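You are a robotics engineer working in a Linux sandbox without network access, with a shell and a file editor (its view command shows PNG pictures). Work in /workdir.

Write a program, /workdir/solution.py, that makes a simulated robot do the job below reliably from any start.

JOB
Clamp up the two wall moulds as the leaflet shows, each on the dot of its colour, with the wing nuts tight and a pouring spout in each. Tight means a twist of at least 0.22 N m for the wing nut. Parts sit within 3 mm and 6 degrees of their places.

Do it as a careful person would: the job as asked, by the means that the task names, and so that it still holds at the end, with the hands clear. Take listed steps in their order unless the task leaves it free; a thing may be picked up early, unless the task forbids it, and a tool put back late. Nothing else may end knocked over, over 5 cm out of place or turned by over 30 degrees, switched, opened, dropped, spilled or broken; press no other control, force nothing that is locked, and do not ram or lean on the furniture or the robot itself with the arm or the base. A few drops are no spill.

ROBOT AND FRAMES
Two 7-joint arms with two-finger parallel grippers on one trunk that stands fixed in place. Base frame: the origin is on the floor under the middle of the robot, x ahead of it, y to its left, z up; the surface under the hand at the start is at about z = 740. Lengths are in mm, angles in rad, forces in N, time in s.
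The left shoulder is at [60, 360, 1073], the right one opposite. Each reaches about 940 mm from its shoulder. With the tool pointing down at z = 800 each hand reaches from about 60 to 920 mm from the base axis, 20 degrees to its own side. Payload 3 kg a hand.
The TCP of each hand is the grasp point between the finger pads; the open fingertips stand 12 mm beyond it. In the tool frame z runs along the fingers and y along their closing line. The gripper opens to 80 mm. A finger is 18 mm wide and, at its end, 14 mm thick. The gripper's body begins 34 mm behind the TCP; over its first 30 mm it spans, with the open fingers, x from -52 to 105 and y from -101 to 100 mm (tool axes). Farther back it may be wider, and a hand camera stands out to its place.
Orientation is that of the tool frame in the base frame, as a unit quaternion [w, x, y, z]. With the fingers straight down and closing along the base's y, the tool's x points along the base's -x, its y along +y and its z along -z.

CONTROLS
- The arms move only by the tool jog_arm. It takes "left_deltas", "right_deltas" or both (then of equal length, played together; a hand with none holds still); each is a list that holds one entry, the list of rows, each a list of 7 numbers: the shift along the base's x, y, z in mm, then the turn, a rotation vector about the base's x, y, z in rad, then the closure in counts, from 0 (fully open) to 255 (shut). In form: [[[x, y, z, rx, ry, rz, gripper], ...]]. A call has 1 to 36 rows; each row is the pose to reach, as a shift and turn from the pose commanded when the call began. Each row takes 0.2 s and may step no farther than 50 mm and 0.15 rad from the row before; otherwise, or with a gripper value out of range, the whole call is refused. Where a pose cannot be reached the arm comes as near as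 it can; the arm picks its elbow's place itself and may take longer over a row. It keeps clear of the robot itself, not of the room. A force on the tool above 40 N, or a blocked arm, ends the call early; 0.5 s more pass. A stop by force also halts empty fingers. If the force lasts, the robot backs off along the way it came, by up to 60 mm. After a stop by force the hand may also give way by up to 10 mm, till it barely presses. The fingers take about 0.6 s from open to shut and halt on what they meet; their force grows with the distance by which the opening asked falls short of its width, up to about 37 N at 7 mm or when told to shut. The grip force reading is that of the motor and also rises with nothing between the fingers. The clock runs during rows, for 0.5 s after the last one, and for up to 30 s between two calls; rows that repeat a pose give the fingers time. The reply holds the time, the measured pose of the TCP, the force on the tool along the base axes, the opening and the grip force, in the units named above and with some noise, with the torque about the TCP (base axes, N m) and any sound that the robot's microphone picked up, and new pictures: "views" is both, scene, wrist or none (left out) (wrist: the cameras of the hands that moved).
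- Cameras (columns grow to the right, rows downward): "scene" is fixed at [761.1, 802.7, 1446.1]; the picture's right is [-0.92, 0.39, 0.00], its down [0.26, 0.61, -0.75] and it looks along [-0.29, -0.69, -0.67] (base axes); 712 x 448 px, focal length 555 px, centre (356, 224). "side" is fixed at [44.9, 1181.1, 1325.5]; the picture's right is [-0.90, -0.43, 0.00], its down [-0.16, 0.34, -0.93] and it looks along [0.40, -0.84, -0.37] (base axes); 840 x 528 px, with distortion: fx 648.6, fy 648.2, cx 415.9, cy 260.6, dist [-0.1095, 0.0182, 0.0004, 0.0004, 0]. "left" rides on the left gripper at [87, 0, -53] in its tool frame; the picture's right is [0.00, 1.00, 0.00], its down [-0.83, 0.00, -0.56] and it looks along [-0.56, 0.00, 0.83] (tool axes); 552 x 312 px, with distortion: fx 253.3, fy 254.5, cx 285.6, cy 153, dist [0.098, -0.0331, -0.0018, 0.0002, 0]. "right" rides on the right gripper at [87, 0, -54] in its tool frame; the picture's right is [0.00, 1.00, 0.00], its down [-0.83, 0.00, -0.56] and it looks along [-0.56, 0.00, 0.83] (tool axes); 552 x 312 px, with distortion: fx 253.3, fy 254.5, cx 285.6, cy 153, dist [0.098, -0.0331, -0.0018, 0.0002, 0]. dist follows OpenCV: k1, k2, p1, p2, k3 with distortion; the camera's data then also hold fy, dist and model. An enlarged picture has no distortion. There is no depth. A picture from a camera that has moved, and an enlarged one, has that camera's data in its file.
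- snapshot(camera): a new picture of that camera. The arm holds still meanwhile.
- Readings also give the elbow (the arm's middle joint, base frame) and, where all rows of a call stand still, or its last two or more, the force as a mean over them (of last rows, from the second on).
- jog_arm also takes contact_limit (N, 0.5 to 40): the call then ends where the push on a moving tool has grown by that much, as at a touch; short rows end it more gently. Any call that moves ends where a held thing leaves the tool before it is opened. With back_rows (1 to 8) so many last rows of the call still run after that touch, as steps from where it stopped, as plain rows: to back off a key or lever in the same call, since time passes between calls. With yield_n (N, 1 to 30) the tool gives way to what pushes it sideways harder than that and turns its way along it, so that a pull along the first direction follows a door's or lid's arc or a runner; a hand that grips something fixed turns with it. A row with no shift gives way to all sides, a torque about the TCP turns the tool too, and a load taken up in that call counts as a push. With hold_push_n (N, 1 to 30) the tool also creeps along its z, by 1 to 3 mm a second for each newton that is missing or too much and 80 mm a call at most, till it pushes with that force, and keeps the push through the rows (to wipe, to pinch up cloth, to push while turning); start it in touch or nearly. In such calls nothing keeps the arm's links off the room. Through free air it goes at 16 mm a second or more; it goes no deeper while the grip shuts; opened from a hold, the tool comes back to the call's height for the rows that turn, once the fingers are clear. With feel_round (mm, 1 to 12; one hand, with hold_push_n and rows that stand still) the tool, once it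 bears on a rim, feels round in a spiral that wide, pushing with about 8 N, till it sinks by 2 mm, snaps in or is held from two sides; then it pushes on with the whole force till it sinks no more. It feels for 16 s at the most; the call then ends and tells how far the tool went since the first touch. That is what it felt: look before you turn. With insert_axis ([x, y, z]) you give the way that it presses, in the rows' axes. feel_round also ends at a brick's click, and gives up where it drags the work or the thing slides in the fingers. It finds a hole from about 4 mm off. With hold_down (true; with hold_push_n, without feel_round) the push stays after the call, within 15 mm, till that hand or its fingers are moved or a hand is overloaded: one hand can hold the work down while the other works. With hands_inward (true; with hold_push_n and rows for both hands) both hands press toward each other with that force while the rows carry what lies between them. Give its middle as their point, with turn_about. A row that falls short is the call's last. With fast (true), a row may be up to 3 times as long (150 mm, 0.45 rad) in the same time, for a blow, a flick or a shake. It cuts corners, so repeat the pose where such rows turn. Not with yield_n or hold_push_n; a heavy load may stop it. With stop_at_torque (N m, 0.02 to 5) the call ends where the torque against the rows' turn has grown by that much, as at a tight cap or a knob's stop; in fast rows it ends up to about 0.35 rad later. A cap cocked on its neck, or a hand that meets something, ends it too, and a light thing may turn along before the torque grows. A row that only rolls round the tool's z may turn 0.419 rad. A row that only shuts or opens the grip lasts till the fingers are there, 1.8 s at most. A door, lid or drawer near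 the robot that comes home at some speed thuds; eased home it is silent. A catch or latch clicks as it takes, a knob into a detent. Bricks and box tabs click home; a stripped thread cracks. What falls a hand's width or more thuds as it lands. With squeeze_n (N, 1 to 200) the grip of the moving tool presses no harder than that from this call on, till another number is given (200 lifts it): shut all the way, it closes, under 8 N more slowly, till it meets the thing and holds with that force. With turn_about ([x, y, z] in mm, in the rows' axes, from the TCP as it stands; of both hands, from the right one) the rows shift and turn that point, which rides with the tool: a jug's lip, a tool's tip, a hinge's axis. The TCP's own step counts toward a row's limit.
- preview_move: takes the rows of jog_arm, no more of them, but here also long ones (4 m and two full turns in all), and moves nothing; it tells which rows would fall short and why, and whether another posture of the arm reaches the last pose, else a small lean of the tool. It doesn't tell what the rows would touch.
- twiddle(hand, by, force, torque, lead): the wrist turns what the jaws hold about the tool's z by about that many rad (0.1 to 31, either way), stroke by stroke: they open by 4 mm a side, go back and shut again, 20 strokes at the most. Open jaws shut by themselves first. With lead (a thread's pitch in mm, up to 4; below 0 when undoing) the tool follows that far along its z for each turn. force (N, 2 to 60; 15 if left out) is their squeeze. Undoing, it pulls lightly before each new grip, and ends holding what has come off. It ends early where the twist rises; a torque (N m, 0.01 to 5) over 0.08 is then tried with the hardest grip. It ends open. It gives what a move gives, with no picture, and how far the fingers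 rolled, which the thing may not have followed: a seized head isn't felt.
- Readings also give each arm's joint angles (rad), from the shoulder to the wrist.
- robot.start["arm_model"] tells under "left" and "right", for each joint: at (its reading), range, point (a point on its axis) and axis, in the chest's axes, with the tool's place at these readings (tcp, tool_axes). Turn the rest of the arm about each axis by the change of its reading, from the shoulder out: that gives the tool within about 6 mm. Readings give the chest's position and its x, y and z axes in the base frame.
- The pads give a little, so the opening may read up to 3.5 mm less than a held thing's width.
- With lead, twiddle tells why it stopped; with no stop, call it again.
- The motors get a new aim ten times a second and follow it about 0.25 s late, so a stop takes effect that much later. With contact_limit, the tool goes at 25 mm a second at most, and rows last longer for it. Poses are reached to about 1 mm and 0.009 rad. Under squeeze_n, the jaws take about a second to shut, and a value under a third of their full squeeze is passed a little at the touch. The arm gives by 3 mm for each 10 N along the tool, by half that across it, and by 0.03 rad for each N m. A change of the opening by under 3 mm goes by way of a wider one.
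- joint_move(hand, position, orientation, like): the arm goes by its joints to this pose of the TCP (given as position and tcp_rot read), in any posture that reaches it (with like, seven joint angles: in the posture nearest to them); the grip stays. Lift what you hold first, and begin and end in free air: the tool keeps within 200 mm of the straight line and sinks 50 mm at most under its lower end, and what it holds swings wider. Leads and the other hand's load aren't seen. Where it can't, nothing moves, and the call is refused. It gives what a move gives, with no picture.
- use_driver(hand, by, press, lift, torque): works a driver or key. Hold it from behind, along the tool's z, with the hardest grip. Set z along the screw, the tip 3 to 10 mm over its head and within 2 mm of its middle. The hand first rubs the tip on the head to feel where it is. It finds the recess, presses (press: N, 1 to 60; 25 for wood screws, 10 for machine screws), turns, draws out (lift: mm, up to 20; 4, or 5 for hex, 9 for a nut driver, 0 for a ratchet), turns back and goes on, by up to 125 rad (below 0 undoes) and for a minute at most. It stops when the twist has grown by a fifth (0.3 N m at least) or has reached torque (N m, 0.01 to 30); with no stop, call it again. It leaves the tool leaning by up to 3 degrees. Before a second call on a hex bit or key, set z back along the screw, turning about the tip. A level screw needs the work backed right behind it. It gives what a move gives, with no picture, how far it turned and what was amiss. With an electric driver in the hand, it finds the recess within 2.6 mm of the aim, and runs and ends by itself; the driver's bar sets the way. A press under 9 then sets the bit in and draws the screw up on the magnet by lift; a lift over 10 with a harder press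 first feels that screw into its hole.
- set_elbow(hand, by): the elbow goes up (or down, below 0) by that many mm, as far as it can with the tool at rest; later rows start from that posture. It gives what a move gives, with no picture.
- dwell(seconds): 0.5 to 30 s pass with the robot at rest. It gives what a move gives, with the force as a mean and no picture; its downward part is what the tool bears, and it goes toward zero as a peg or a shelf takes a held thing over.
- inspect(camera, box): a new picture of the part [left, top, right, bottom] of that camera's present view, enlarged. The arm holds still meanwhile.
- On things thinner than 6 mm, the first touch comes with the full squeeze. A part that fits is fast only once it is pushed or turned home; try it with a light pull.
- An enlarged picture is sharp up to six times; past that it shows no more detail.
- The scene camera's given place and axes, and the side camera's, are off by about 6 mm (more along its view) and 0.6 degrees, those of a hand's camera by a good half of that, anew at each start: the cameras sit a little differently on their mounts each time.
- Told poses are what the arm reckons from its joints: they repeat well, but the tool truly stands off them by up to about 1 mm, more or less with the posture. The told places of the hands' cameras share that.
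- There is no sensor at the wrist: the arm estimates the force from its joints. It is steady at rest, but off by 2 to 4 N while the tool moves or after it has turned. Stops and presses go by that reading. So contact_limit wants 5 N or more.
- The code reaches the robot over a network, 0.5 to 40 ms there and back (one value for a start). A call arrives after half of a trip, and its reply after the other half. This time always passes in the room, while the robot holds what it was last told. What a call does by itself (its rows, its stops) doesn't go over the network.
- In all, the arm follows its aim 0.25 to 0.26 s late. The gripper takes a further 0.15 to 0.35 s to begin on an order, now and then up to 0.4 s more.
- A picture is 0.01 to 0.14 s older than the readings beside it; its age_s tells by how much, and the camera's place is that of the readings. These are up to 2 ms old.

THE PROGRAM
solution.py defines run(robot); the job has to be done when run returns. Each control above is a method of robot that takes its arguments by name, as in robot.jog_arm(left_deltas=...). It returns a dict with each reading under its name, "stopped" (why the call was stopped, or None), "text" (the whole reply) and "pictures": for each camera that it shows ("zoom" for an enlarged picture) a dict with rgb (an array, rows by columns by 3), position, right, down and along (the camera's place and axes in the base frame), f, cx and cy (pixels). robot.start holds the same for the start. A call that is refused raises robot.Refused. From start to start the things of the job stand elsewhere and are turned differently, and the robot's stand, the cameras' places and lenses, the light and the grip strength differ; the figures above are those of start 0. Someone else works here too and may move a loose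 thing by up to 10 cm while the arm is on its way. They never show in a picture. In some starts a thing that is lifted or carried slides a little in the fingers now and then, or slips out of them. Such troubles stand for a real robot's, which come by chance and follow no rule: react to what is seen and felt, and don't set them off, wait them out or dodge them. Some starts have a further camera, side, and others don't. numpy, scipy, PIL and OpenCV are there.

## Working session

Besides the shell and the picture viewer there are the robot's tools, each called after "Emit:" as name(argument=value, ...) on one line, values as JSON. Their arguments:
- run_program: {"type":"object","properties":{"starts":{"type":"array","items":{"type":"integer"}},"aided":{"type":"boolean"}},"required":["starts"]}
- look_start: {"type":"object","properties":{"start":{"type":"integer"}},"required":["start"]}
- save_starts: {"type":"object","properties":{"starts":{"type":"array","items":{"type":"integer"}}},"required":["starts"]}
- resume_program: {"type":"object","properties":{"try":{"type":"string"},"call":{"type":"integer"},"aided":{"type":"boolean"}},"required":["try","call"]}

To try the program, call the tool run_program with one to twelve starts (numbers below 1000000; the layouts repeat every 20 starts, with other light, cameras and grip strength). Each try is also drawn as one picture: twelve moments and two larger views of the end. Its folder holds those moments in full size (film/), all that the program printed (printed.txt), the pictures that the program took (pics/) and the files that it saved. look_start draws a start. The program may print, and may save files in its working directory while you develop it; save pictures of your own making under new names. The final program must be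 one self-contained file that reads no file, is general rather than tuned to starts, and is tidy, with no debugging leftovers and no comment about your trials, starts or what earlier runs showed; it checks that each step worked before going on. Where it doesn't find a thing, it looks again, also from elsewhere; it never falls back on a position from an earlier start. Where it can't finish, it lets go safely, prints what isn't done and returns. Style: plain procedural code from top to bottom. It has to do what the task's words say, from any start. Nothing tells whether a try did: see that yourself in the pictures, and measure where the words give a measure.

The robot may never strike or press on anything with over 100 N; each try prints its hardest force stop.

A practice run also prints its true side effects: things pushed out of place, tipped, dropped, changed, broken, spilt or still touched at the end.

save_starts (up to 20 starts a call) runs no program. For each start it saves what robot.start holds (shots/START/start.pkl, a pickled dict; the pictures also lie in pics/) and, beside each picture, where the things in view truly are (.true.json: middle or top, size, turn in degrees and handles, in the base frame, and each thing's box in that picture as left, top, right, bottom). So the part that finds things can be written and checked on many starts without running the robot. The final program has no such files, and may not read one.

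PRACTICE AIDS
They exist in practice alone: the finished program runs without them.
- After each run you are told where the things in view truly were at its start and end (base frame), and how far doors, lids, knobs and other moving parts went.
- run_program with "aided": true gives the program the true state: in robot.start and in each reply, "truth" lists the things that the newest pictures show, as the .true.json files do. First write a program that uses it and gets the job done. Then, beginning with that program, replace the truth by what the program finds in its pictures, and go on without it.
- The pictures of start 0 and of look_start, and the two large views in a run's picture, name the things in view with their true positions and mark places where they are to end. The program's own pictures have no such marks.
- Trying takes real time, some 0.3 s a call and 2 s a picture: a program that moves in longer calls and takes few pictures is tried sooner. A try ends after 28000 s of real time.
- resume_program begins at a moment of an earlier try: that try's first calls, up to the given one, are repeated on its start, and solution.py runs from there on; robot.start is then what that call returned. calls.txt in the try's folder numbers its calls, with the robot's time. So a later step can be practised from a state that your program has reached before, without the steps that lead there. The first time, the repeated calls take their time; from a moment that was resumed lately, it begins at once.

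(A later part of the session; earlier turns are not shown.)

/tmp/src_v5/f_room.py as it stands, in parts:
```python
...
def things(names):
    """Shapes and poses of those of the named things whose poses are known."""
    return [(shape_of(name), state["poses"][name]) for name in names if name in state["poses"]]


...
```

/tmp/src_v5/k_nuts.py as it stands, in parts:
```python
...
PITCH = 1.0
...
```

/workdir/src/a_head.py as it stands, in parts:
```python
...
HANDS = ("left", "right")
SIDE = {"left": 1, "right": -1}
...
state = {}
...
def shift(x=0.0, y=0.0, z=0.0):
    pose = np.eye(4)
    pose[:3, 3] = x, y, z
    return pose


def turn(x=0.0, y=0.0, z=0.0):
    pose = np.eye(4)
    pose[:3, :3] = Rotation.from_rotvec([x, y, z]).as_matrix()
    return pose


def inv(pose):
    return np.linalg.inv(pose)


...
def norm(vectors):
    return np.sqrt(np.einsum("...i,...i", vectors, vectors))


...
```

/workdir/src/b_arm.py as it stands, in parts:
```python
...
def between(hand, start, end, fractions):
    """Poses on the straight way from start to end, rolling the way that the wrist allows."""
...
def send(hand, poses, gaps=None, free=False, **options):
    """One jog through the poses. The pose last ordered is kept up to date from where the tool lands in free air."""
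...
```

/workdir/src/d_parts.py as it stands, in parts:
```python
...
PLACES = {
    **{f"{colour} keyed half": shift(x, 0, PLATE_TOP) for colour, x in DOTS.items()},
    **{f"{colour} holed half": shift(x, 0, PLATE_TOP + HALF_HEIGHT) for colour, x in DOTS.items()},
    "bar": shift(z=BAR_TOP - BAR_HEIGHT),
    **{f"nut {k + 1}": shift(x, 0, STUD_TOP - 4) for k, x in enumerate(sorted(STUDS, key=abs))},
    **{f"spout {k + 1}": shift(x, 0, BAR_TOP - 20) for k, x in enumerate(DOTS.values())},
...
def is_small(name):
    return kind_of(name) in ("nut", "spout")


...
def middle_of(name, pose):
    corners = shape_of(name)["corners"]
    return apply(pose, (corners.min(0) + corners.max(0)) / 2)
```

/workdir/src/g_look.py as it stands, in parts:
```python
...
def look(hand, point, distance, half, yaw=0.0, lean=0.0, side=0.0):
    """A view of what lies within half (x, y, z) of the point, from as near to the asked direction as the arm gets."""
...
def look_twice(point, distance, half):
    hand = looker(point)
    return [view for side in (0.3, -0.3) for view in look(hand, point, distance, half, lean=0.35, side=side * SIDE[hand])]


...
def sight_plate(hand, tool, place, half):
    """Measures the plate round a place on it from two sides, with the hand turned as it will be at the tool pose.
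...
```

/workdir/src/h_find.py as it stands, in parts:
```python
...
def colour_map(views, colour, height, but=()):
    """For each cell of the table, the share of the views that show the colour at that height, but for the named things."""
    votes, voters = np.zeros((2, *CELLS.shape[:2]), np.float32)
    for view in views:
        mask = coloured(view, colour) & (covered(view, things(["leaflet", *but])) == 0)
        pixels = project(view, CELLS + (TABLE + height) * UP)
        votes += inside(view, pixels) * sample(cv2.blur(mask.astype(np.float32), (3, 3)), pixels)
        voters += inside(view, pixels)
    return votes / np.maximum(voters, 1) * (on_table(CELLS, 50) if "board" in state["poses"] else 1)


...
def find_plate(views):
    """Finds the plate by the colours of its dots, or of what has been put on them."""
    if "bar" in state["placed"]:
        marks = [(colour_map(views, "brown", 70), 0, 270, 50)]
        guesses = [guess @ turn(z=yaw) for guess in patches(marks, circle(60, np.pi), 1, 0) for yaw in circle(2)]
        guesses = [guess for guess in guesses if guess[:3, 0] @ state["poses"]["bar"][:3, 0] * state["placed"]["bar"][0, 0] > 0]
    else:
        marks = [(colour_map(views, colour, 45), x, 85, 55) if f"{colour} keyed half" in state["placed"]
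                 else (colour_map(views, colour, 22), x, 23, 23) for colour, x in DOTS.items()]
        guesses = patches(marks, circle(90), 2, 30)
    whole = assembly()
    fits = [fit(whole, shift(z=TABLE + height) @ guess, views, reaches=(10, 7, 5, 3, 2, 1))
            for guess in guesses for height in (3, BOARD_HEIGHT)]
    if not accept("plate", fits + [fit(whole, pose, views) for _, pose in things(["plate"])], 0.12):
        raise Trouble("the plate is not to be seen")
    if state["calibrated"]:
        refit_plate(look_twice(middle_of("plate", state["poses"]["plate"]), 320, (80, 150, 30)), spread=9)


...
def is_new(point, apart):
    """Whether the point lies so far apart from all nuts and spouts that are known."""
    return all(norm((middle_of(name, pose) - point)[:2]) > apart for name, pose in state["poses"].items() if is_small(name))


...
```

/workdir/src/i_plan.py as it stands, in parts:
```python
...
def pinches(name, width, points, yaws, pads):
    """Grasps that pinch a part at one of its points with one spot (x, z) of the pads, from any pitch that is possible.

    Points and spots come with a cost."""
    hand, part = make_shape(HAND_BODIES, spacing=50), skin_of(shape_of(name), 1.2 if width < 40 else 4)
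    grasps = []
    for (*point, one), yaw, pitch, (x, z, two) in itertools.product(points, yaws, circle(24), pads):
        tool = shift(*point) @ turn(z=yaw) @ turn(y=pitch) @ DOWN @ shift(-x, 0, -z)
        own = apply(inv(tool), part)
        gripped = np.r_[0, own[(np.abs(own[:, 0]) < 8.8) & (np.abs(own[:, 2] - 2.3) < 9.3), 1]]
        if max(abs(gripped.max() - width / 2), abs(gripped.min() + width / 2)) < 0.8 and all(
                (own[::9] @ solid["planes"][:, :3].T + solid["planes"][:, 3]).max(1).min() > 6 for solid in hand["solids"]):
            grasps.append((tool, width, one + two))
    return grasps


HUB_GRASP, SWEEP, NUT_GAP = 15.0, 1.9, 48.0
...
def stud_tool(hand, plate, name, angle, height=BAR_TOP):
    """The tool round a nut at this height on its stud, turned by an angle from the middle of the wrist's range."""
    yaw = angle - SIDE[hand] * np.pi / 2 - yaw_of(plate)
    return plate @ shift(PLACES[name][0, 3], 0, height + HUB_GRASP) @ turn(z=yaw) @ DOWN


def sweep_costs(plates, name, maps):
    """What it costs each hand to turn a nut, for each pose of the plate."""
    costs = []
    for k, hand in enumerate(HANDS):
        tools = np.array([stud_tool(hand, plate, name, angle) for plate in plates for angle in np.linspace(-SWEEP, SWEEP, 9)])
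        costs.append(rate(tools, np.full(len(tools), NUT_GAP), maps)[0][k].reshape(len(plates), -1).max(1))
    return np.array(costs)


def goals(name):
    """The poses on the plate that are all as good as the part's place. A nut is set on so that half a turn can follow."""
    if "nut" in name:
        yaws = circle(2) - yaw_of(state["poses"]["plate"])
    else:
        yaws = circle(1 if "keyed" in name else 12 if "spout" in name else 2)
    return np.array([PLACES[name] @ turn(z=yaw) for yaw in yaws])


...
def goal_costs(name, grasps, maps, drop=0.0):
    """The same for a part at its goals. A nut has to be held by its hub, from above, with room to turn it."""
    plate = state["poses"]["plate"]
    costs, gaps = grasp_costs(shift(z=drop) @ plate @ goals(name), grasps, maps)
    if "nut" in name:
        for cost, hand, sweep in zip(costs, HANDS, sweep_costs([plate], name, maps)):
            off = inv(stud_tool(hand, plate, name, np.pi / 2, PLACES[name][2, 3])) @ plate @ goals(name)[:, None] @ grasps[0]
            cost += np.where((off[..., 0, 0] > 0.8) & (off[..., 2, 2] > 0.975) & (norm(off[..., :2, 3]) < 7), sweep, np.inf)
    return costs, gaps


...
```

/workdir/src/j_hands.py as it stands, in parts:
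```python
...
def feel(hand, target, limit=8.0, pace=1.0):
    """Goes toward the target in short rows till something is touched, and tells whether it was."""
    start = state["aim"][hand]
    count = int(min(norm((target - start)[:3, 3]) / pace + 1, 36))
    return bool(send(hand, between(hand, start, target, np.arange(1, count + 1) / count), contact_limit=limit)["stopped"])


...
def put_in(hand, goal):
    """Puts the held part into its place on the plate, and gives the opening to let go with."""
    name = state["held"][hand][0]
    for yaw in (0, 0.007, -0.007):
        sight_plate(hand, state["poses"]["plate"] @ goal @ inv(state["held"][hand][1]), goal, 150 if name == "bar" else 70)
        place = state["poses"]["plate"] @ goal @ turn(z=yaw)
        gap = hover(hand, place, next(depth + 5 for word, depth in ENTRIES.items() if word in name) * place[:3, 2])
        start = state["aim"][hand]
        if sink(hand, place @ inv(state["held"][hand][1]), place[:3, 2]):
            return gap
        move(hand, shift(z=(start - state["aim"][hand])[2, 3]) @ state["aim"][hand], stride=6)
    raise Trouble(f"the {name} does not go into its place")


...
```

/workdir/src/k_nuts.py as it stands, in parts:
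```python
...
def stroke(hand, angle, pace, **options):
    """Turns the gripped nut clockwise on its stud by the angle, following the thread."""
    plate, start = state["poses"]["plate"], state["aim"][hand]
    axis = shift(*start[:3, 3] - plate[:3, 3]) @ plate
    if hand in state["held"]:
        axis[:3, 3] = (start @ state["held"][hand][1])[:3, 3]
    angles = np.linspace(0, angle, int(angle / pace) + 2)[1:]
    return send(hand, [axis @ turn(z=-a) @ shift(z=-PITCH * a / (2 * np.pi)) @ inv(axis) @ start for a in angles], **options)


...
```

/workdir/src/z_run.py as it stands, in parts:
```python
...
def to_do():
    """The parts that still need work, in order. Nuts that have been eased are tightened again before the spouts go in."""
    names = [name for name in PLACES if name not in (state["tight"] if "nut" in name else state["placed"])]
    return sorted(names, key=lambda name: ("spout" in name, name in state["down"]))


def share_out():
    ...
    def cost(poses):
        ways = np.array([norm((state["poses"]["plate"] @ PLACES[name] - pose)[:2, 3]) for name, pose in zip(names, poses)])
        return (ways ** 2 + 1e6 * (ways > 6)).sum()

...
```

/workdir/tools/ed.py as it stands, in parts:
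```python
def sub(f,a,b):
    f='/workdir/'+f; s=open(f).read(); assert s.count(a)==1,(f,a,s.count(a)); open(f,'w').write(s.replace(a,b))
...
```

```bash
cd /workdir; export OMP_NUM_THREADS=1; cat > /tmp/e.py <<'E'
exec(open('/workdir/tools/ed.py').read())
sub('src/g_look.py','''    return [view for side in (0.3, -0.3) for view in look(hand, point, distance, half, lean=0.35, side=side * SIDE[hand])]''','''    return [view for side in (0.3, -0.3) for view in look(hand, point, distance, half, 0.0, 0.35, side * SIDE[hand])]''')
sub('src/h_find.py','''For each cell of the table, the share of the views that show the colour at that height, but for the named things.''','''For each cell, the share of the views that show the colour at that height, but for the named things.''')
sub('src/h_find.py','''        guesses = [guess for guess in guesses if guess[:3, 0] @ state["poses"]["bar"][:3, 0] * state["placed"]["bar"][0, 0] > 0]''','''        guesses = [guess for guess in guesses if guess[:3, 0] @ state["poses"]["plate"][:3, 0] > 0]''')
sub('src/h_find.py','''    return all(norm((middle_of(name, pose) - point)[:2]) > apart for name, pose in state["poses"].items() if is_small(name))''','''    middles = [middle_of(name, pose) for name, pose in state["poses"].items() if is_small(name)]
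    return all(norm((middle - point)[:2]) > apart for middle in middles)''')
sub('src/i_plan.py','''        if max(abs(gripped.max() - width / 2), abs(gripped.min() + width / 2)) < 0.8 and all(
                (own[::9] @ solid["planes"][:, :3].T + solid["planes"][:, 3]).max(1).min() > 6 for solid in hand["solids"]):
''','''        rooms = ((own[::9] @ solid["planes"][:, :3].T + solid["planes"][:, 3]).max(1).min() for solid in hand["solids"])
        if max(abs(gripped.max() - width / 2), abs(gripped.min() + width / 2)) < 0.8 and min(rooms) > 6:
''')
sub('src/i_plan.py','''    costs = []
    for k, hand in enumerate(HANDS):
        tools = np.array([stud_tool(hand, plate, name, angle) for plate in plates for angle in np.linspace(-SWEEP, SWEEP, 9)])''','''    costs, angles = [], np.linspace(-SWEEP, SWEEP, 9)
    for k, hand in enumerate(HANDS):
        tools = np.array([stud_tool(hand, plate, name, angle) for plate in plates for angle in angles])''')
sub('src/i_plan.py','''The poses on the plate that are all as good as the part's place. A nut is set on so that half a turn can follow.''','''The poses on the plate that are as good as the part's place. A nut is set on so that half a turn can follow.''')
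sub('src/i_plan.py','''            off = inv(stud_tool(hand, plate, name, np.pi / 2, PLACES[name][2, 3])) @ plate @ goals(name)[:, None] @ grasps[0]
            cost += np.where((off[..., 0, 0] > 0.8) & (off[..., 2, 2] > 0.975) & (norm(off[..., :2, 3]) < 7), sweep, np.inf)''','''            ideal = stud_tool(hand, plate, name, np.pi / 2, PLACES[name][2, 3])
            off = inv(ideal) @ plate @ goals(name)[:, None] @ grasps[0]
            square = (off[..., 0, 0] > 0.8) & (off[..., 2, 2] > 0.975) & (norm(off[..., :2, 3]) < 7)
            cost += np.where(square, sweep, np.inf)''')
sub('src/j_hands.py','''    return bool(send(hand, between(hand, start, target, np.arange(1, count + 1) / count), contact_limit=limit)["stopped"])''','''    poses = between(hand, start, target, np.arange(1, count + 1) / count)
    return bool(send(hand, poses, contact_limit=limit)["stopped"])''')
sub('src/j_hands.py','''        sight_plate(hand, state["poses"]["plate"] @ goal @ inv(state["held"][hand][1]), goal, 150 if name == "bar" else 70)''','''        tool = state["poses"]["plate"] @ goal @ inv(state["held"][hand][1])
        sight_plate(hand, tool, goal, 150 if name == "bar" else 70)''')
sub('src/k_nuts.py','''    return send(hand, [axis @ turn(z=-a) @ shift(z=-PITCH * a / (2 * np.pi)) @ inv(axis) @ start for a in angles], **options)''','''    poses = [axis @ turn(z=-a) @ shift(z=-PITCH * a / (2 * np.pi)) @ inv(axis) @ start for a in angles]
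    return send(hand, poses, **options)''')
sub('src/z_run.py','''The parts that still need work, in order. Nuts that have been eased are tightened again before the spouts go in.''','''The parts that still need work, in order. Nuts that were eased are tightened again before the spouts go in.''')
sub('src/z_run.py','''        ways = np.array([norm((state["poses"]["plate"] @ PLACES[name] - pose)[:2, 3]) for name, pose in zip(names, poses)])''','''        places = [state["poses"]["plate"] @ PLACES[name] for name in names]
        ways = np.array([norm((place - pose)[:2, 3]) for place, pose in zip(places, poses)])''')
E
python /tmp/e.py; sh tools/final.sh; awk 'length>120{print FILENAME":"FNR": "$0}' src/*.py; rm -rf /tmp/src_v6; cp -r src /tmp/src_v6; free -m | head -2
```

```text
unused ['score']
undefined ['np', 'ConvexHull', 'itertools', 'cv2', 'Rotation', 'trouble']
local unused patches {'score'}
local unused goal_costs {'cost'}
long []
gaps [] 1906 lines
src/d_parts.py:68:                np.array([[x, y, z] for x, z in ((98, -47), (112, -70), (86, -85), (70, -61)) for y in (-15, 15)], float),
src/i_plan.py:135:     """Poses to which a thing can be slid in a straight line: along an edge, or till this share of it is on level ground.
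src/i_plan.py:156:     return np.reshape([middle_of(name, end) - middle_of(name, state["poses"][name]) for end in ends], (-1, 3)) * (1 - UP)
src/j_hands.py:44:     shape, others = (assembly(), all_but(name, *state["placed"])) if name == "plate" else (shape_of(name), all_but(name))
               total        used        free      shared  buff/cache   available
Mem:            3984         395        3241          13         592        3589
```

Emit:
run_program(starts=[100,101,103,104,106,107,108,109,111,112,113,117])

```text
start 100: the program ran to its end; ended at 1684 s after 1091 calls; force stops 0; side effects: none; picture: runs/023_start100/film.png
truly, at the start (base frame, mm): clamp plate middle [695.0, 45.0, 787.0], turned -90.0 degrees; keyed mould half middle [633.0, 401.0, 758.0], turned -84.0 degrees; holed mould half middle [686.0, 282.0, 760.0], turned -111.0 degrees; pouring spout middle [455.0, 90.0, 763.0], turned -10.0 degrees; keyed mould half middle [770.0, -271.0, 762.0], turned -60.0 degrees; holed mould half middle [644.0, -303.0, 757.0], turned 95.0 degrees; pouring spout middle [468.0, 389.0, 763.0], turned -84.0 degrees; clamp bar middle [494.0, -89.0, 756.0], turned -4.0 degrees; wing nut middle [705.0, -167.0, 761.0], turned 145.0 degrees; wing nut middle [791.0, -112.0, 761.0], turned 125.0 degrees; wing nut middle [619.0, -191.0, 761.0], turned 82.0 degrees; moulding work board middle [655.0, 45.0, 758.0], turned -90.0 degrees
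truly, at the end (base frame, mm): clamp plate middle [694.0, 46.0, 787.0], turned -92.0 degrees; keyed mould half middle [696.0, 104.0, 776.0], turned -92.0 degrees; holed mould half middle [696.0, 104.0, 792.0], turned -92.0 degrees; pouring spout middle [692.0, -12.0, 816.0], turned -72.0 degrees; keyed mould half middle [692.0, -12.0, 776.0], turned -91.0 degrees; holed mould half middle [692.0, -13.0, 792.0], turned 89.0 degrees; pouring spout middle [697.0, 104.0, 816.0], turned -67.0 degrees; clamp bar middle [694.0, 46.0, 807.0], turned -92.0 degrees; wing nut middle [698.0, 162.0, 823.0], turned -104.0 degrees; wing nut middle [694.0, 46.0, 823.0], turned 101.0 degrees; wing nut middle [690.0, -70.0, 823.0], turned 101.0 degrees; red lead middle [621.0, 674.0, 742.0]; yellow lead middle [669.0, 657.0, 742.0]; white lead middle [621.0, 708.0, 742.0]
Setback: the fingers did not get hold of the nut 1
Setback: the nut 1 is not where it was left
Both moulds are clamped up.

start 101: the program ran to its end; ended at 1000 s after 578 calls; force stops 0; side effects: none; picture: runs/023_start101/film.png
truly, at the start (base frame, mm): clamp plate middle [744.0, 99.0, 787.0], turned -89.0 degrees; keyed mould half middle [573.0, 411.0, 758.0], turned -142.0 degrees; holed mould half middle [487.0, 154.0, 756.0], turned 87.0 degrees; pouring spout middle [649.0, 42.0, 774.0], turned 144.0 degrees; keyed mould half middle [744.0, -254.0, 762.0], turned -81.0 degrees; holed mould half middle [483.0, -131.0, 756.0], turned 92.0 degrees; pouring spout middle [449.0, 242.0, 763.0], turned 175.0 degrees; clamp bar middle [589.0, 50.0, 769.0], turned -91.0 degrees; wing nut middle [516.0, 17.0, 761.0], turned -163.0 degrees; wing nut middle [763.0, -153.0,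 761.0], turned -74.0 degrees; wing nut middle [510.0, -265.0, 761.0], turned 120.0 degrees; moulding work board middle [654.0, 49.0, 758.0], turned -91.0 degrees; moulding leaflet middle [925.0, 84.0, 873.0], turned -90.0 degrees
truly, at the end (base frame, mm): clamp plate middle [744.0, 99.0, 787.0], turned -89.0 degrees; keyed mould half middle [420.0, 1.0, 751.0], turned 136.0 degrees; holed mould half middle [487.0, 154.0, 756.0], turned 87.0 degrees; pouring spout middle [649.0, 42.0, 774.0], turned 144.0 degrees; keyed mould half middle [744.0, -254.0, 762.0], turned -81.0 degrees; holed mould half middle [483.0, -131.0, 756.0], turned 92.0 degrees; pouring spout middle [449.0, 242.0, 763.0], turned 175.0 degrees; clamp bar middle [589.0, 50.0, 769.0], turned -91.0 degrees; wing nut middle [516.0, 17.0, 761.0], turned -163.0 degrees; wing nut middle [763.0, -153.0, 761.0], turned -74.0 degrees; wing nut middle [510.0, -265.0, 761.0], turned 120.0 degrees; red lead middle [621.0, 674.0, 742.0]; yellow lead middle [669.0, 657.0, 742.0]; white lead middle [621.0, 708.0, 742.0]
Setback: the pink keyed half has slipped from the fingers
Not done: pink keyed half, blue keyed half, pink holed half, blue holed half, bar, nut 1, nut 2, nut 3, spout 1, spout 2

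start 103: the program ran to its end; ended at 1506 s after 981 calls; force stops 0; side effects: none; picture: runs/023_start103/film.png
truly, at the start (base frame, mm): clamp plate middle [795.0, 95.0, 787.0], turned -90.0 degrees; keyed mould half middle [672.0, 458.0, 757.0], turned 12.0 degrees; holed mould half middle [827.0, 402.0, 760.0], turned 137.0 degrees; pouring spout middle [728.0, 338.0, 774.0], turned 18.0 degrees; keyed mould half middle [883.0, -176.0, 762.0], turned 153.0 degrees; holed mould half middle [597.0, 49.0, 758.0], turned -120.0 degrees; pouring spout middle [647.0, 250.0, 763.0], turned 173.0 degrees; clamp bar middle [690.0, 95.0, 769.0], turned -90.0 degrees; wing nut middle [709.0, -106.0, 761.0], turned 98.0 degrees; wing nut middle [735.0, -197.0, 761.0], turned 142.0 degrees; wing nut middle [752.0, -270.0, 750.0], turned 0.0 degrees; moulding work board middle [755.0, 95.0, 758.0], turned -90.0 degrees
truly, at the end (base frame, mm): clamp plate middle [771.0, 88.0, 787.0], turned -91.0 degrees; keyed mould half middle [772.0, 146.0, 776.0], turned -91.0 degrees; holed mould half middle [772.0, 146.0, 792.0], turned 89.0 degrees; pouring spout middle [772.0, 146.0, 816.0], turned 137.0 degrees; keyed mould half middle [770.0, 30.0, 776.0], turned -91.0 degrees; holed mould half middle [770.0, 30.0, 792.0], turned -91.0 degrees; pouring spout middle [769.0, 29.0, 816.0], turned -115.0 degrees; clamp bar middle [770.0, 88.0, 807.0], turned -91.0 degrees; wing nut middle [772.0, 204.0, 823.0], turned 100.0 degrees; wing nut middle [771.0, 88.0, 823.0], turned 103.0 degrees; wing nut middle [769.0, -28.0, 823.0], turned -74.0 degrees; yellow plug middle [490.0, 708.0, 746.0], turned -91.0 degrees; red plug middle [442.0, 725.0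, 746.0], turned -91.0 degrees; blue plug middle [490.0, 742.0, 746.0], turned -91.0 degrees; black plug middle [490.0, 776.0, 746.0], turned -91.0 degrees
Both moulds are clamped up.

start 104: the program ran to its end; ended at 3750 s after 1949 calls; force stops 1, the hardest at 40 N; side effects: none; picture: runs/023_start104/film.png
truly, at the start (base frame, mm): clamp plate middle [695.0, -55.0, 787.0], turned -90.0 degrees; keyed mould half middle [461.0, 78.0, 757.0], turned 65.0 degrees; holed mould half middle [670.0, 298.0, 757.0], turned 59.0 degrees; pouring spout middle [578.0, 304.0, 763.0], turned 134.0 degrees; keyed mould half middle [694.0, -274.0, 762.0], turned 16.0 degrees; holed mould half middle [588.0, -417.0, 755.0], turned 90.0 degrees; pouring spout middle [788.0, 97.0, 774.0], turned 36.0 degrees; clamp bar middle [590.0, -55.0, 769.0], turned -90.0 degrees; wing nut middle [694.0, -412.0, 750.0], turned 63.0 degrees; wing nut middle [488.0, -306.0, 748.0], turned 81.0 degrees; wing nut middle [521.0, -82.0, 761.0], turned 140.0 degrees; moulding work board middle [655.0, -55.0, 758.0], turned -90.0 degrees
truly, at the end (base frame, mm): clamp plate middle [691.0, -50.0, 787.0], turned -88.0 degrees; keyed mould half middle [689.0, 7.0, 776.0], turned -88.0 degrees; holed mould half middle [688.0, 8.0, 792.0], turned 92.0 degrees; pouring spout middle [692.0, -108.0, 816.0], turned -5.0 degrees; keyed mould half middle [692.0, -108.0, 776.0], turned -88.0 degrees; holed mould half middle [692.0, -108.0, 792.0], turned 92.0 degrees; pouring spout middle [688.0, 7.0, 816.0], turned 8.0 degrees; clamp bar middle [690.0, -50.0, 807.0], turned -88.0 degrees; wing nut middle [694.0, -166.0, 823.0], turned 119.0 degrees; wing nut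 middle [687.0, 66.0, 823.0], turned -84.0 degrees; wing nut middle [691.0, -50.0, 823.0], turned 102.0 degrees; red lead middle [621.0, 574.0, 742.0]; white lead middle [621.0, 608.0, 742.0]; yellow lead middle [669.0, 557.0, 742.0]; blue lead middle [669.0, 591.0, 742.0]; black lead middle [669.0, 625.0, 742.0]
Setback: the left hand did not get where it was sent (stopped in row 9 (left hand): the held thing left the tool; the commanded pose is now the measured one)
Setback: the pink holed half is no longer where it was
Setback: the fingers did not get hold of the nut 1
Setback: the nut 1 is not where it was left
Setback: the nut 1 is not where it was left
Setback: the right hand did not get where it was sent (stopped in row 20 (right hand): the held thing left the tool; the commanded pose is now the measured one)
Setback: the nut 2 has slipped from the fingers
Setback: the nut 2 cannot be got at
Setback: the nut 2 is not where it was left
Setback: the nut 2 is not where it was left
Setback: the nut 2 cannot be got at
Setback: the nut 2 cannot be got at
Setback: the nut 2 cannot be got at
Setback: the nut 2 cannot be got at
Setback: the nut 2 cannot be got at
Setback: the nut 2 cannot be got at
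Setback: the nut 2 cannot be got at
Setback: the nut 2 cannot be got at
Setback: the nut 2 cannot be got at
Setback: the nut 2 is not where it was left
Setback: the nut 2 has slipped from the fingers
Both moulds are clamped up.

start 106: the program ran to its end; ended at 1601 s after 997 calls; force stops 0; side effects: none; picture: runs/023_start106/film.png
truly, at the start (base frame, mm): clamp plate middle [745.0, -5.0, 787.0], turned -90.0 degrees; keyed mould half middle [508.0, 158.0, 751.0], turned 55.0 degrees; holed mould half middle [696.0, 344.0, 756.0], turned 8.0 degrees; pouring spout middle [611.0, 143.0, 774.0], turned -34.0 degrees; keyed mould half middle [722.0, -237.0, 762.0], turned -156.0 degrees; holed mould half middle [529.0, -97.0, 756.0], turned 125.0 degrees; pouring spout middle [807.0, 208.0, 774.0], turned -97.0 degrees; clamp bar middle [538.0, 34.0, 756.0], turned 4.0 degrees; wing nut middle [572.0, -361.0, 747.0], turned -3.0 degrees; wing nut middle [540.0, -265.0, 750.0], turned -89.0 degrees; wing nut middle [838.0, -250.0, 761.0], turned 142.0 degrees; moulding work board middle [705.0, -5.0, 758.0], turned -90.0 degrees
truly, at the end (base frame, mm): clamp plate middle [747.0, -5.0, 787.0], turned -90.0 degrees; keyed mould half middle [747.0, 54.0, 776.0], turned -90.0 degrees; holed mould half middle [747.0, 54.0, 792.0], turned -90.0 degrees; pouring spout middle [747.0, -62.0, 816.0], turned -64.0 degrees; keyed mould half middle [747.0, -63.0, 776.0], turned -90.0 degrees; holed mould half middle [747.0, -62.0, 792.0], turned 89.0 degrees; pouring spout middle [748.0, 53.0, 816.0], turned 172.0 degrees; clamp bar middle [747.0, -5.0, 807.0], turned -90.0 degrees; wing nut middle [746.0, -121.0, 823.0], turned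 93.0 degrees; wing nut middle [747.0, 111.0, 823.0], turned -80.0 degrees; wing nut middle [747.0, -5.0, 823.0], turned 105.0 degrees; yellow plug middle [441.0, 608.0, 746.0], turned -91.0 degrees; red lead middle [671.0, 624.0, 742.0]; white lead middle [671.0, 658.0, 742.0]
Both moulds are clamped up.

start 107: the program ran to its end; ended at 1759 s after 1118 calls; force stops 0; side effects: none; picture: runs/023_start107/film.png
truly, at the start (base frame, mm): clamp plate middle [803.0, 57.0, 787.0], turned 94.0 degrees; keyed mould half middle [880.0, 303.0, 762.0], turned -80.0 degrees; holed mould half middle [734.0, 324.0, 760.0], turned -119.0 degrees; pouring spout middle [654.0, 398.0, 752.0], turned 48.0 degrees; keyed mould half middle [623.0, -35.0, 762.0], turned 79.0 degrees; holed mould half middle [740.0, -195.0, 760.0], turned -90.0 degrees; pouring spout middle [565.0, 98.0, 763.0], turned 129.0 degrees; clamp bar middle [595.0, 187.0, 756.0], turned -171.0 degrees; wing nut middle [703.0, -25.0, 761.0], turned 154.0 degrees; wing nut middle [608.0, -199.0, 761.0], turned 110.0 degrees; wing nut middle [702.0, -335.0, 750.0], turned -51.0 degrees; moulding work board middle [755.0, 45.0, 758.0], turned -90.0 degrees
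truly, at the end (base frame, mm): clamp plate middle [772.0, 24.0, 787.0], turned 90.0 degrees; keyed mould half middle [771.0, -34.0, 776.0], turned 90.0 degrees; holed mould half middle [771.0, -34.0, 792.0], turned -90.0 degrees; pouring spout middle [772.0, 82.0, 816.0], turned -79.0 degrees; keyed mould half middle [772.0, 81.0, 776.0], turned 89.0 degrees; holed mould half middle [772.0, 81.0, 792.0], turned -91.0 degrees; pouring spout middle [771.0, -34.0, 816.0], turned -142.0 degrees; clamp bar middle [772.0, 23.0, 807.0], turned 90.0 degrees; wing nut middle [773.0, 140.0, 823.0], turned -61.0 degrees; wing nut middle [772.0, 24.0, 823.0], turned 100.0 degrees; wing nut middle [771.0, -92.0, 823.0], turned -91.0 degrees; yellow plug middle [490.0, 658.0, 746.0], turned -91.0 degrees; red plug middle [442.0, 675.0, 746.0], turned -91.0 degrees; blue plug middle [490.0, 692.0, 746.0], turned -91.0 degrees; white plug middle [442.0, 709.0, 746.0], turned -91.0 degrees; black plug middle [490.0, 726.0, 746.0], turned -91.0 degrees
Setback: the pink holed half is no longer where it was
Both moulds are clamped up.

start 108: the program ran to its end; ended at 1580 s after 982 calls; force stops 0; side effects: none; picture: runs/023_start108/film.png
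truly, at the start (base frame, mm): clamp plate middle [695.0, -5.0, 787.0], turned -90.0 degrees; keyed mould half middle [700.0, 334.0, 760.0], turned -6.0 degrees; holed mould half middle [478.0, 213.0, 755.0], turned 90.0 degrees; pouring spout middle [786.0, 140.0, 774.0], turned 144.0 degrees; keyed mould half middle [652.0, -276.0, 762.0], turned -169.0 degrees; holed mould half middle [520.0, -389.0, 749.0], turned -121.0 degrees; pouring spout middle [653.0, 251.0, 774.0], turned -1.0 degrees; clamp bar middle [590.0, -5.0, 769.0], turned -90.0 degrees; wing nut middle [773.0, -64.0, 761.0], turned -127.0 degrees; wing nut middle [478.0, 7.0, 747.0], turned 91.0 degrees; wing nut middle [747.0, -349.0, 750.0], turned -48.0 degrees; moulding work board middle [655.0, -5.0, 758.0], turned -90.0 degrees
truly, at the end (base frame, mm): clamp plate middle [697.0, -4.0, 787.0], turned -91.0 degrees; keyed mould half middle [698.0, 55.0, 776.0], turned -91.0 degrees; holed mould half middle [698.0, 54.0, 792.0], turned 89.0 degrees; pouring spout middle [697.0, -62.0, 816.0], turned -156.0 degrees; keyed mould half middle [697.0, -62.0, 776.0], turned -91.0 degrees; holed mould half middle [697.0, -62.0, 792.0], turned -91.0 degrees; pouring spout middle [697.0, 54.0, 816.0], turned -62.0 degrees; clamp bar middle [697.0, -4.0, 807.0], turned -91.0 degrees; wing nut middle [697.0, -4.0, 823.0], turned -78.0 degrees; wing nut middle [698.0, 112.0, 823.0], turned 93.0 degrees; wing nut middle [696.0, -120.0, 823.0], turned -64.0 degrees; red lead middle [621.0, 624.0, 742.0]; white lead middle [621.0, 658.0, 742.0]; yellow lead middle [669.0, 607.0, 742.0]; blue lead middle [669.0, 641.0, 742.0]; black lead middle [669.0, 675.0, 742.0]
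Setback: the fingers did not get hold of the nut 1
Both moulds are clamped up.

start 109: the program ran to its end; ended at 1543 s after 1028 calls; force stops 0; side effects: none; picture: runs/023_start109/film.png
truly, at the start (base frame, mm): clamp plate middle [745.0, 95.0, 787.0], turned -90.0 degrees; keyed mould half middle [708.0, 318.0, 762.0], turned -40.0 degrees; holed mould half middle [678.0, 439.0, 757.0], turned -165.0 degrees; pouring spout middle [537.0, 432.0, 763.0], turned -40.0 degrees; keyed mould half middle [849.0, -182.0, 762.0], turned 101.0 degrees; holed mould half middle [567.0, -267.0, 749.0], turned -14.0 degrees; pouring spout middle [825.0, 207.0, 774.0], turned -135.0 degrees; clamp bar middle [495.0, 131.0, 753.0], turned -131.0 degrees; wing nut middle [832.0, -40.0, 761.0], turned 6.0 degrees; wing nut middle [622.0, -75.0, 761.0], turned 62.0 degrees; wing nut middle [670.0, -269.0, 750.0], turned -71.0 degrees; moulding work board middle [705.0, 95.0, 758.0], turned -90.0 degrees
truly, at the end (base frame, mm): clamp plate middle [754.0, 93.0, 787.0], turned -89.0 degrees; keyed mould half middle [753.0, 151.0, 776.0], turned -89.0 degrees; holed mould half middle [754.0, 151.0, 792.0], turned 91.0 degrees; pouring spout middle [754.0, 151.0, 816.0], turned -9.0 degrees; keyed mould half middle [755.0, 35.0, 776.0], turned -89.0 degrees; holed mould half middle [756.0, 35.0, 792.0], turned -89.0 degrees; pouring spout middle [756.0, 36.0, 816.0], turned 166.0 degrees; clamp bar middle [754.0, 93.0, 807.0], turned -89.0 degrees; wing nut middle [752.0, 209.0, 823.0], turned 105.0 degrees; wing nut middle [754.0, 93.0, 823.0], turned 103.0 degrees; wing nut middle [756.0, -22.0, 823.0], turned -87.0 degrees
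Setback: the pink holed half is no longer where it was
Both moulds are clamped up.

start 111: the program ran to its end; ended at 1394 s after 930 calls; force stops 0; side effects: none; picture: runs/023_start111/film.png
truly, at the start (base frame, mm): clamp plate middle [695.0, -5.0, 787.0], turned -90.0 degrees; keyed mould half middle [665.0, 226.0, 762.0], turned -79.0 degrees; holed mould half middle [630.0, 352.0, 756.0], turned 139.0 degrees; pouring spout middle [536.0, 352.0, 763.0], turned 11.0 degrees; keyed mould half middle [596.0, -250.0, 762.0], turned 24.0 degrees; holed mould half middle [469.0, -292.0, 755.0], turned 127.0 degrees; pouring spout middle [476.0, 307.0, 763.0], turned 117.0 degrees; clamp bar middle [590.0, -5.0, 769.0], turned -90.0 degrees; wing nut middle [674.0, -244.0, 761.0], turned -103.0 degrees; wing nut middle [529.0, -35.0, 761.0], turned -122.0 degrees; wing nut middle [596.0, -376.0, 750.0], turned 100.0 degrees; moulding work board middle [655.0, -5.0, 758.0], turned -90.0 degrees
truly, at the end (base frame, mm): clamp plate middle [694.0, -5.0, 787.0], turned -90.0 degrees; keyed mould half middle [694.0, 53.0, 776.0], turned -90.0 degrees; holed mould half middle [694.0, 52.0, 792.0], turned 90.0 degrees; pouring spout middle [694.0, 52.0, 816.0], turned -79.0 degrees; keyed mould half middle [695.0, -63.0, 776.0], turned -90.0 degrees; holed mould half middle [695.0, -63.0, 792.0], turned 90.0 degrees; pouring spout middle [694.0, -64.0, 816.0], turned 147.0 degrees; clamp bar middle [693.0, -6.0, 807.0], turned -90.0 degrees; wing nut middle [694.0, -5.0, 823.0], turned -75.0 degrees; wing nut middle [694.0, 111.0, 823.0], turned -75.0 degrees; wing nut middle [694.0, -121.0, 823.0], turned 114.0 degrees; yellow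 plug middle [391.0, 608.0, 746.0], turned -91.0 degrees; red plug middle [343.0, 625.0, 746.0], turned -91.0 degrees; blue plug middle [391.0, 642.0, 746.0], turned -91.0 degrees; white plug middle [343.0, 659.0, 746.0], turned -91.0 degrees; red lead middle [621.0, 624.0, 742.0]
Setback: the blue keyed half is no longer where it was
Both moulds are clamped up.

start 112: the program ran to its end; ended at 1899 s after 1250 calls; force stops 0; side effects: none; picture: runs/023_start112/film.png
truly, at the start (base frame, mm): clamp plate middle [796.0, 26.0, 787.0], turned -84.0 degrees; keyed mould half middle [790.0, 335.0, 762.0], turned -90.0 degrees; holed mould half middle [688.0, 312.0, 760.0], turned -170.0 degrees; pouring spout middle [853.0, 370.0, 774.0], turned -54.0 degrees; keyed mould half middle [793.0, -250.0, 760.0], turned -89.0 degrees; holed mould half middle [694.0, -209.0, 760.0], turned -42.0 degrees; pouring spout middle [742.0, 422.0, 774.0], turned -74.0 degrees; clamp bar middle [640.0, 95.0, 769.0], turned -90.0 degrees; wing nut middle [525.0, 59.0, 750.0], turned -93.0 degrees; wing nut middle [509.0, -137.0, 750.0], turned -37.0 degrees; wing nut middle [560.0, -247.0, 750.0], turned 143.0 degrees; moulding work board middle [705.0, 95.0, 758.0], turned -90.0 degrees
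truly, at the end (base frame, mm): clamp plate middle [771.0, 33.0, 787.0], turned -82.0 degrees; keyed mould half middle [763.0, 90.0, 776.0], turned -82.0 degrees; holed mould half middle [762.0, 90.0, 792.0], turned 98.0 degrees; pouring spout middle [779.0, -24.0, 816.0], turned 149.0 degrees; keyed mould half middle [779.0, -25.0, 776.0], turned -82.0 degrees; holed mould half middle [779.0, -24.0, 792.0], turned -82.0 degrees; pouring spout middle [762.0, 90.0, 816.0], turned -90.0 degrees; clamp bar middle [770.0, 33.0, 807.0], turned -82.0 degrees; wing nut middle [755.0, 148.0, 823.0], turned -93.0 degrees; wing nut middle [771.0, 33.0, 823.0], turned -75.0 degrees; wing nut middle [786.0, -82.0, 823.0], turned 114.0 degrees
Setback: the pink keyed half is no longer where it was
Setback: the pink holed half has slipped from the fingers
Setback: the nut 1 has slipped from the fingers
Setback: the left hand did not get where it was sent (stopped in row 1 (left hand): the held thing left the tool; the commanded pose is now the measured one)
Setback: the nut 1 has slipped from the fingers
Setback: the left hand did not get where it was sent (stopped in row 1 (left hand): the held thing left the tool; the commanded pose is now the measured one)
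Setback: the left hand did not get where it was sent (stopped in row 14 (left hand): the held thing left the tool; the commanded pose is now the measured one)
Setback: the spout 2 sits badly in the fingers
Both moulds are clamped up.

start 113: the program ran to its end; ended at 1798 s after 1145 calls; force stops 0; side effects: none; picture: runs/023_start113/film.png
truly, at the start (base frame, mm): clamp plate middle [795.0, 45.0, 787.0], turned -90.0 degrees; keyed mould half middle [762.0, 334.0, 762.0], turned -157.0 degrees; holed mould half middle [555.0, 342.0, 749.0], turned -18.0 degrees; pouring spout middle [598.0, 266.0, 763.0], turned 149.0 degrees; keyed mould half middle [871.0, -230.0, 762.0], turned 96.0 degrees; holed mould half middle [702.0, -307.0, 755.0], turned 1.0 degrees; pouring spout middle [583.0, -68.0, 763.0], turned -45.0 degrees; clamp bar middle [569.0, 120.0, 755.0], turned -24.0 degrees; wing nut middle [677.0, -242.0, 761.0], turned 170.0 degrees; wing nut middle [904.0, -146.0, 761.0], turned 103.0 degrees; wing nut middle [577.0, -291.0, 750.0], turned -144.0 degrees; moulding work board middle [755.0, 45.0, 758.0], turned -90.0 degrees; moulding leaflet middle [1027.0, 53.0, 873.0], turned -89.0 degrees
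truly, at the end (base frame, mm): clamp plate middle [790.0, 61.0, 787.0], turned -88.0 degrees; keyed mould half middle [789.0, 119.0, 776.0], turned -88.0 degrees; holed mould half middle [789.0, 119.0, 792.0], turned -88.0 degrees; pouring spout middle [789.0, 119.0, 816.0], turned -120.0 degrees; keyed mould half middle [792.0, 3.0, 776.0], turned -88.0 degrees; holed mould half middle [792.0, 3.0, 792.0], turned -88.0 degrees; pouring spout middle [792.0, 3.0, 816.0], turned -103.0 degrees; clamp bar middle [791.0, 61.0, 807.0], turned -88.0 degrees; wing nut middle [786.0, 177.0, 823.0], turned 98.0 degrees; wing nut middle [790.0, 61.0, 823.0], turned 106.0 degrees; wing nut middle [794.0, -55.0, 823.0], turned -84.0 degrees; yellow plug middle [491.0, 658.0, 746.0], turned -91.0 degrees; red plug middle [443.0, 675.0, 746.0], turned -91.0 degrees; blue plug middle [491.0, 692.0, 746.0], turned -91.0 degrees; white plug middle [443.0, 709.0, 746.0], turned -91.0 degrees; black plug middle [491.0, 726.0, 746.0], turned -91.0 degrees
Setback: the pink keyed half is no longer where it was
Both moulds are clamped up.

start 117: the program ran to its end; ended at 1440 s after 968 calls; force stops 0; side effects: none; picture: runs/023_start117/film.png
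truly, at the start (base frame, mm): clamp plate middle [748.0, -2.0, 787.0], turned -90.0 degrees; keyed mould half middle [816.0, 298.0, 762.0], turned -165.0 degrees; holed mould half middle [695.0, 238.0, 760.0], turned -90.0 degrees; pouring spout middle [677.0, 326.0, 774.0], turned -15.0 degrees; keyed mould half middle [823.0, -248.0, 762.0], turned -90.0 degrees; holed mould half middle [550.0, -15.0, 759.0], turned -140.0 degrees; pouring spout middle [553.0, 224.0, 763.0], turned -144.0 degrees; clamp bar middle [643.0, -2.0, 769.0], turned -90.0 degrees; wing nut middle [497.0, -252.0, 750.0], turned -103.0 degrees; wing nut middle [712.0, -288.0, 761.0], turned -146.0 degrees; wing nut middle [566.0, -285.0, 761.0], turned -111.0 degrees; moulding work board middle [708.0, -2.0, 758.0], turned -90.0 degrees
truly, at the end (base frame, mm): clamp plate middle [748.0, 2.0, 787.0], turned -90.0 degrees; keyed mould half middle [748.0, 60.0, 776.0], turned -90.0 degrees; holed mould half middle [748.0, 61.0, 792.0], turned -90.0 degrees; pouring spout middle [749.0, 61.0, 816.0], turned 14.0 degrees; keyed mould half middle [748.0, -56.0, 776.0], turned -90.0 degrees; holed mould half middle [748.0, -56.0, 792.0], turned 90.0 degrees; pouring spout middle [748.0, -56.0, 816.0], turned -24.0 degrees; clamp bar middle [748.0, 3.0, 807.0], turned -90.0 degrees; wing nut middle [749.0, 118.0, 823.0], turned 97.0 degrees; wing nut middle [748.0, -114.0, 823.0], turned -77.0 degrees; wing nut middle [748.0, 2.0, 823.0], turned -74.0 degrees; yellow plug middle [440.0, 608.0, 746.0], turned -91.0 degrees; red plug middle [392.0, 625.0, 746.0], turned -91.0 degrees; blue plug middle [440.0, 642.0, 746.0], turned -91.0 degrees; white plug middle [392.0, 659.0, 746.0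], turned -91.0 degrees; black plug middle [440.0, 676.0, 746.0], turned -91.0 degrees
Both moulds are clamped up.
```

```bash
cd /workdir; ls runs/023_start101 runs/023_start101/pics | head -20 | tr '\n' ' '; ls runs/023_start101/pics | wc -l; sed -n '130,175p' runs/023_start101/calls.txt | cut -c1-200
```

```text
runs/023_start101: calls.txt film film.png pics printed.txt solution.py  runs/023_start101/pics: 000_left.json 000_left.png 000_right.json 000_right.png 000_scene.json 000_scene.png 000_side.json 000_side.png 005_zoom.json 005_zoom.png 007_zoom.json 386
130 223.0 s jog_arm
131 225.8 s jog_arm
132 226.7 s set_elbow
133 229.4 s jog_arm
134 229.5 s inspect
135 230.3 s set_elbow
136 232.5 s jog_arm
137 232.5 s inspect
138 237.3 s set_elbow
139 240.1 s jog_arm
140 240.8 s jog_arm
141 240.8 s inspect
142 243.2 s jog_arm
143 243.2 s inspect
144 244.3 s jog_arm
145 246.8 s jog_arm
146 248.4 s jog_arm
147 251.2 s jog_arm
148 251.2 s inspect
149 254.7 s set_elbow
150 255.9 s jog_arm
151 255.9 s inspect
152 259.4 s jog_arm
153 259.4 s inspect
154 260.9 s jog_arm
155 264.1 s jog_arm
156 265.2 s jog_arm
157 268.0 s jog_arm
158 268.9 s set_elbow
159 271.6 s jog_arm
160 271.6 s inspect
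161 272.5 s set_elbow
162 274.7 s jog_arm
163 274.7 s inspect
164 279.6 s set_elbow
165 282.4 s jog_arm
166 283.1 s jog_arm
167 283.1 s inspect
168 285.4 s jog_arm
169 285.4 s inspect
170 286.5 s jog_arm
171 289.2 s jog_arm
172 290.8 s jog_arm
173 293.6 s jog_arm
174 293.6 s inspect
175 296.6 s set_elbow
```

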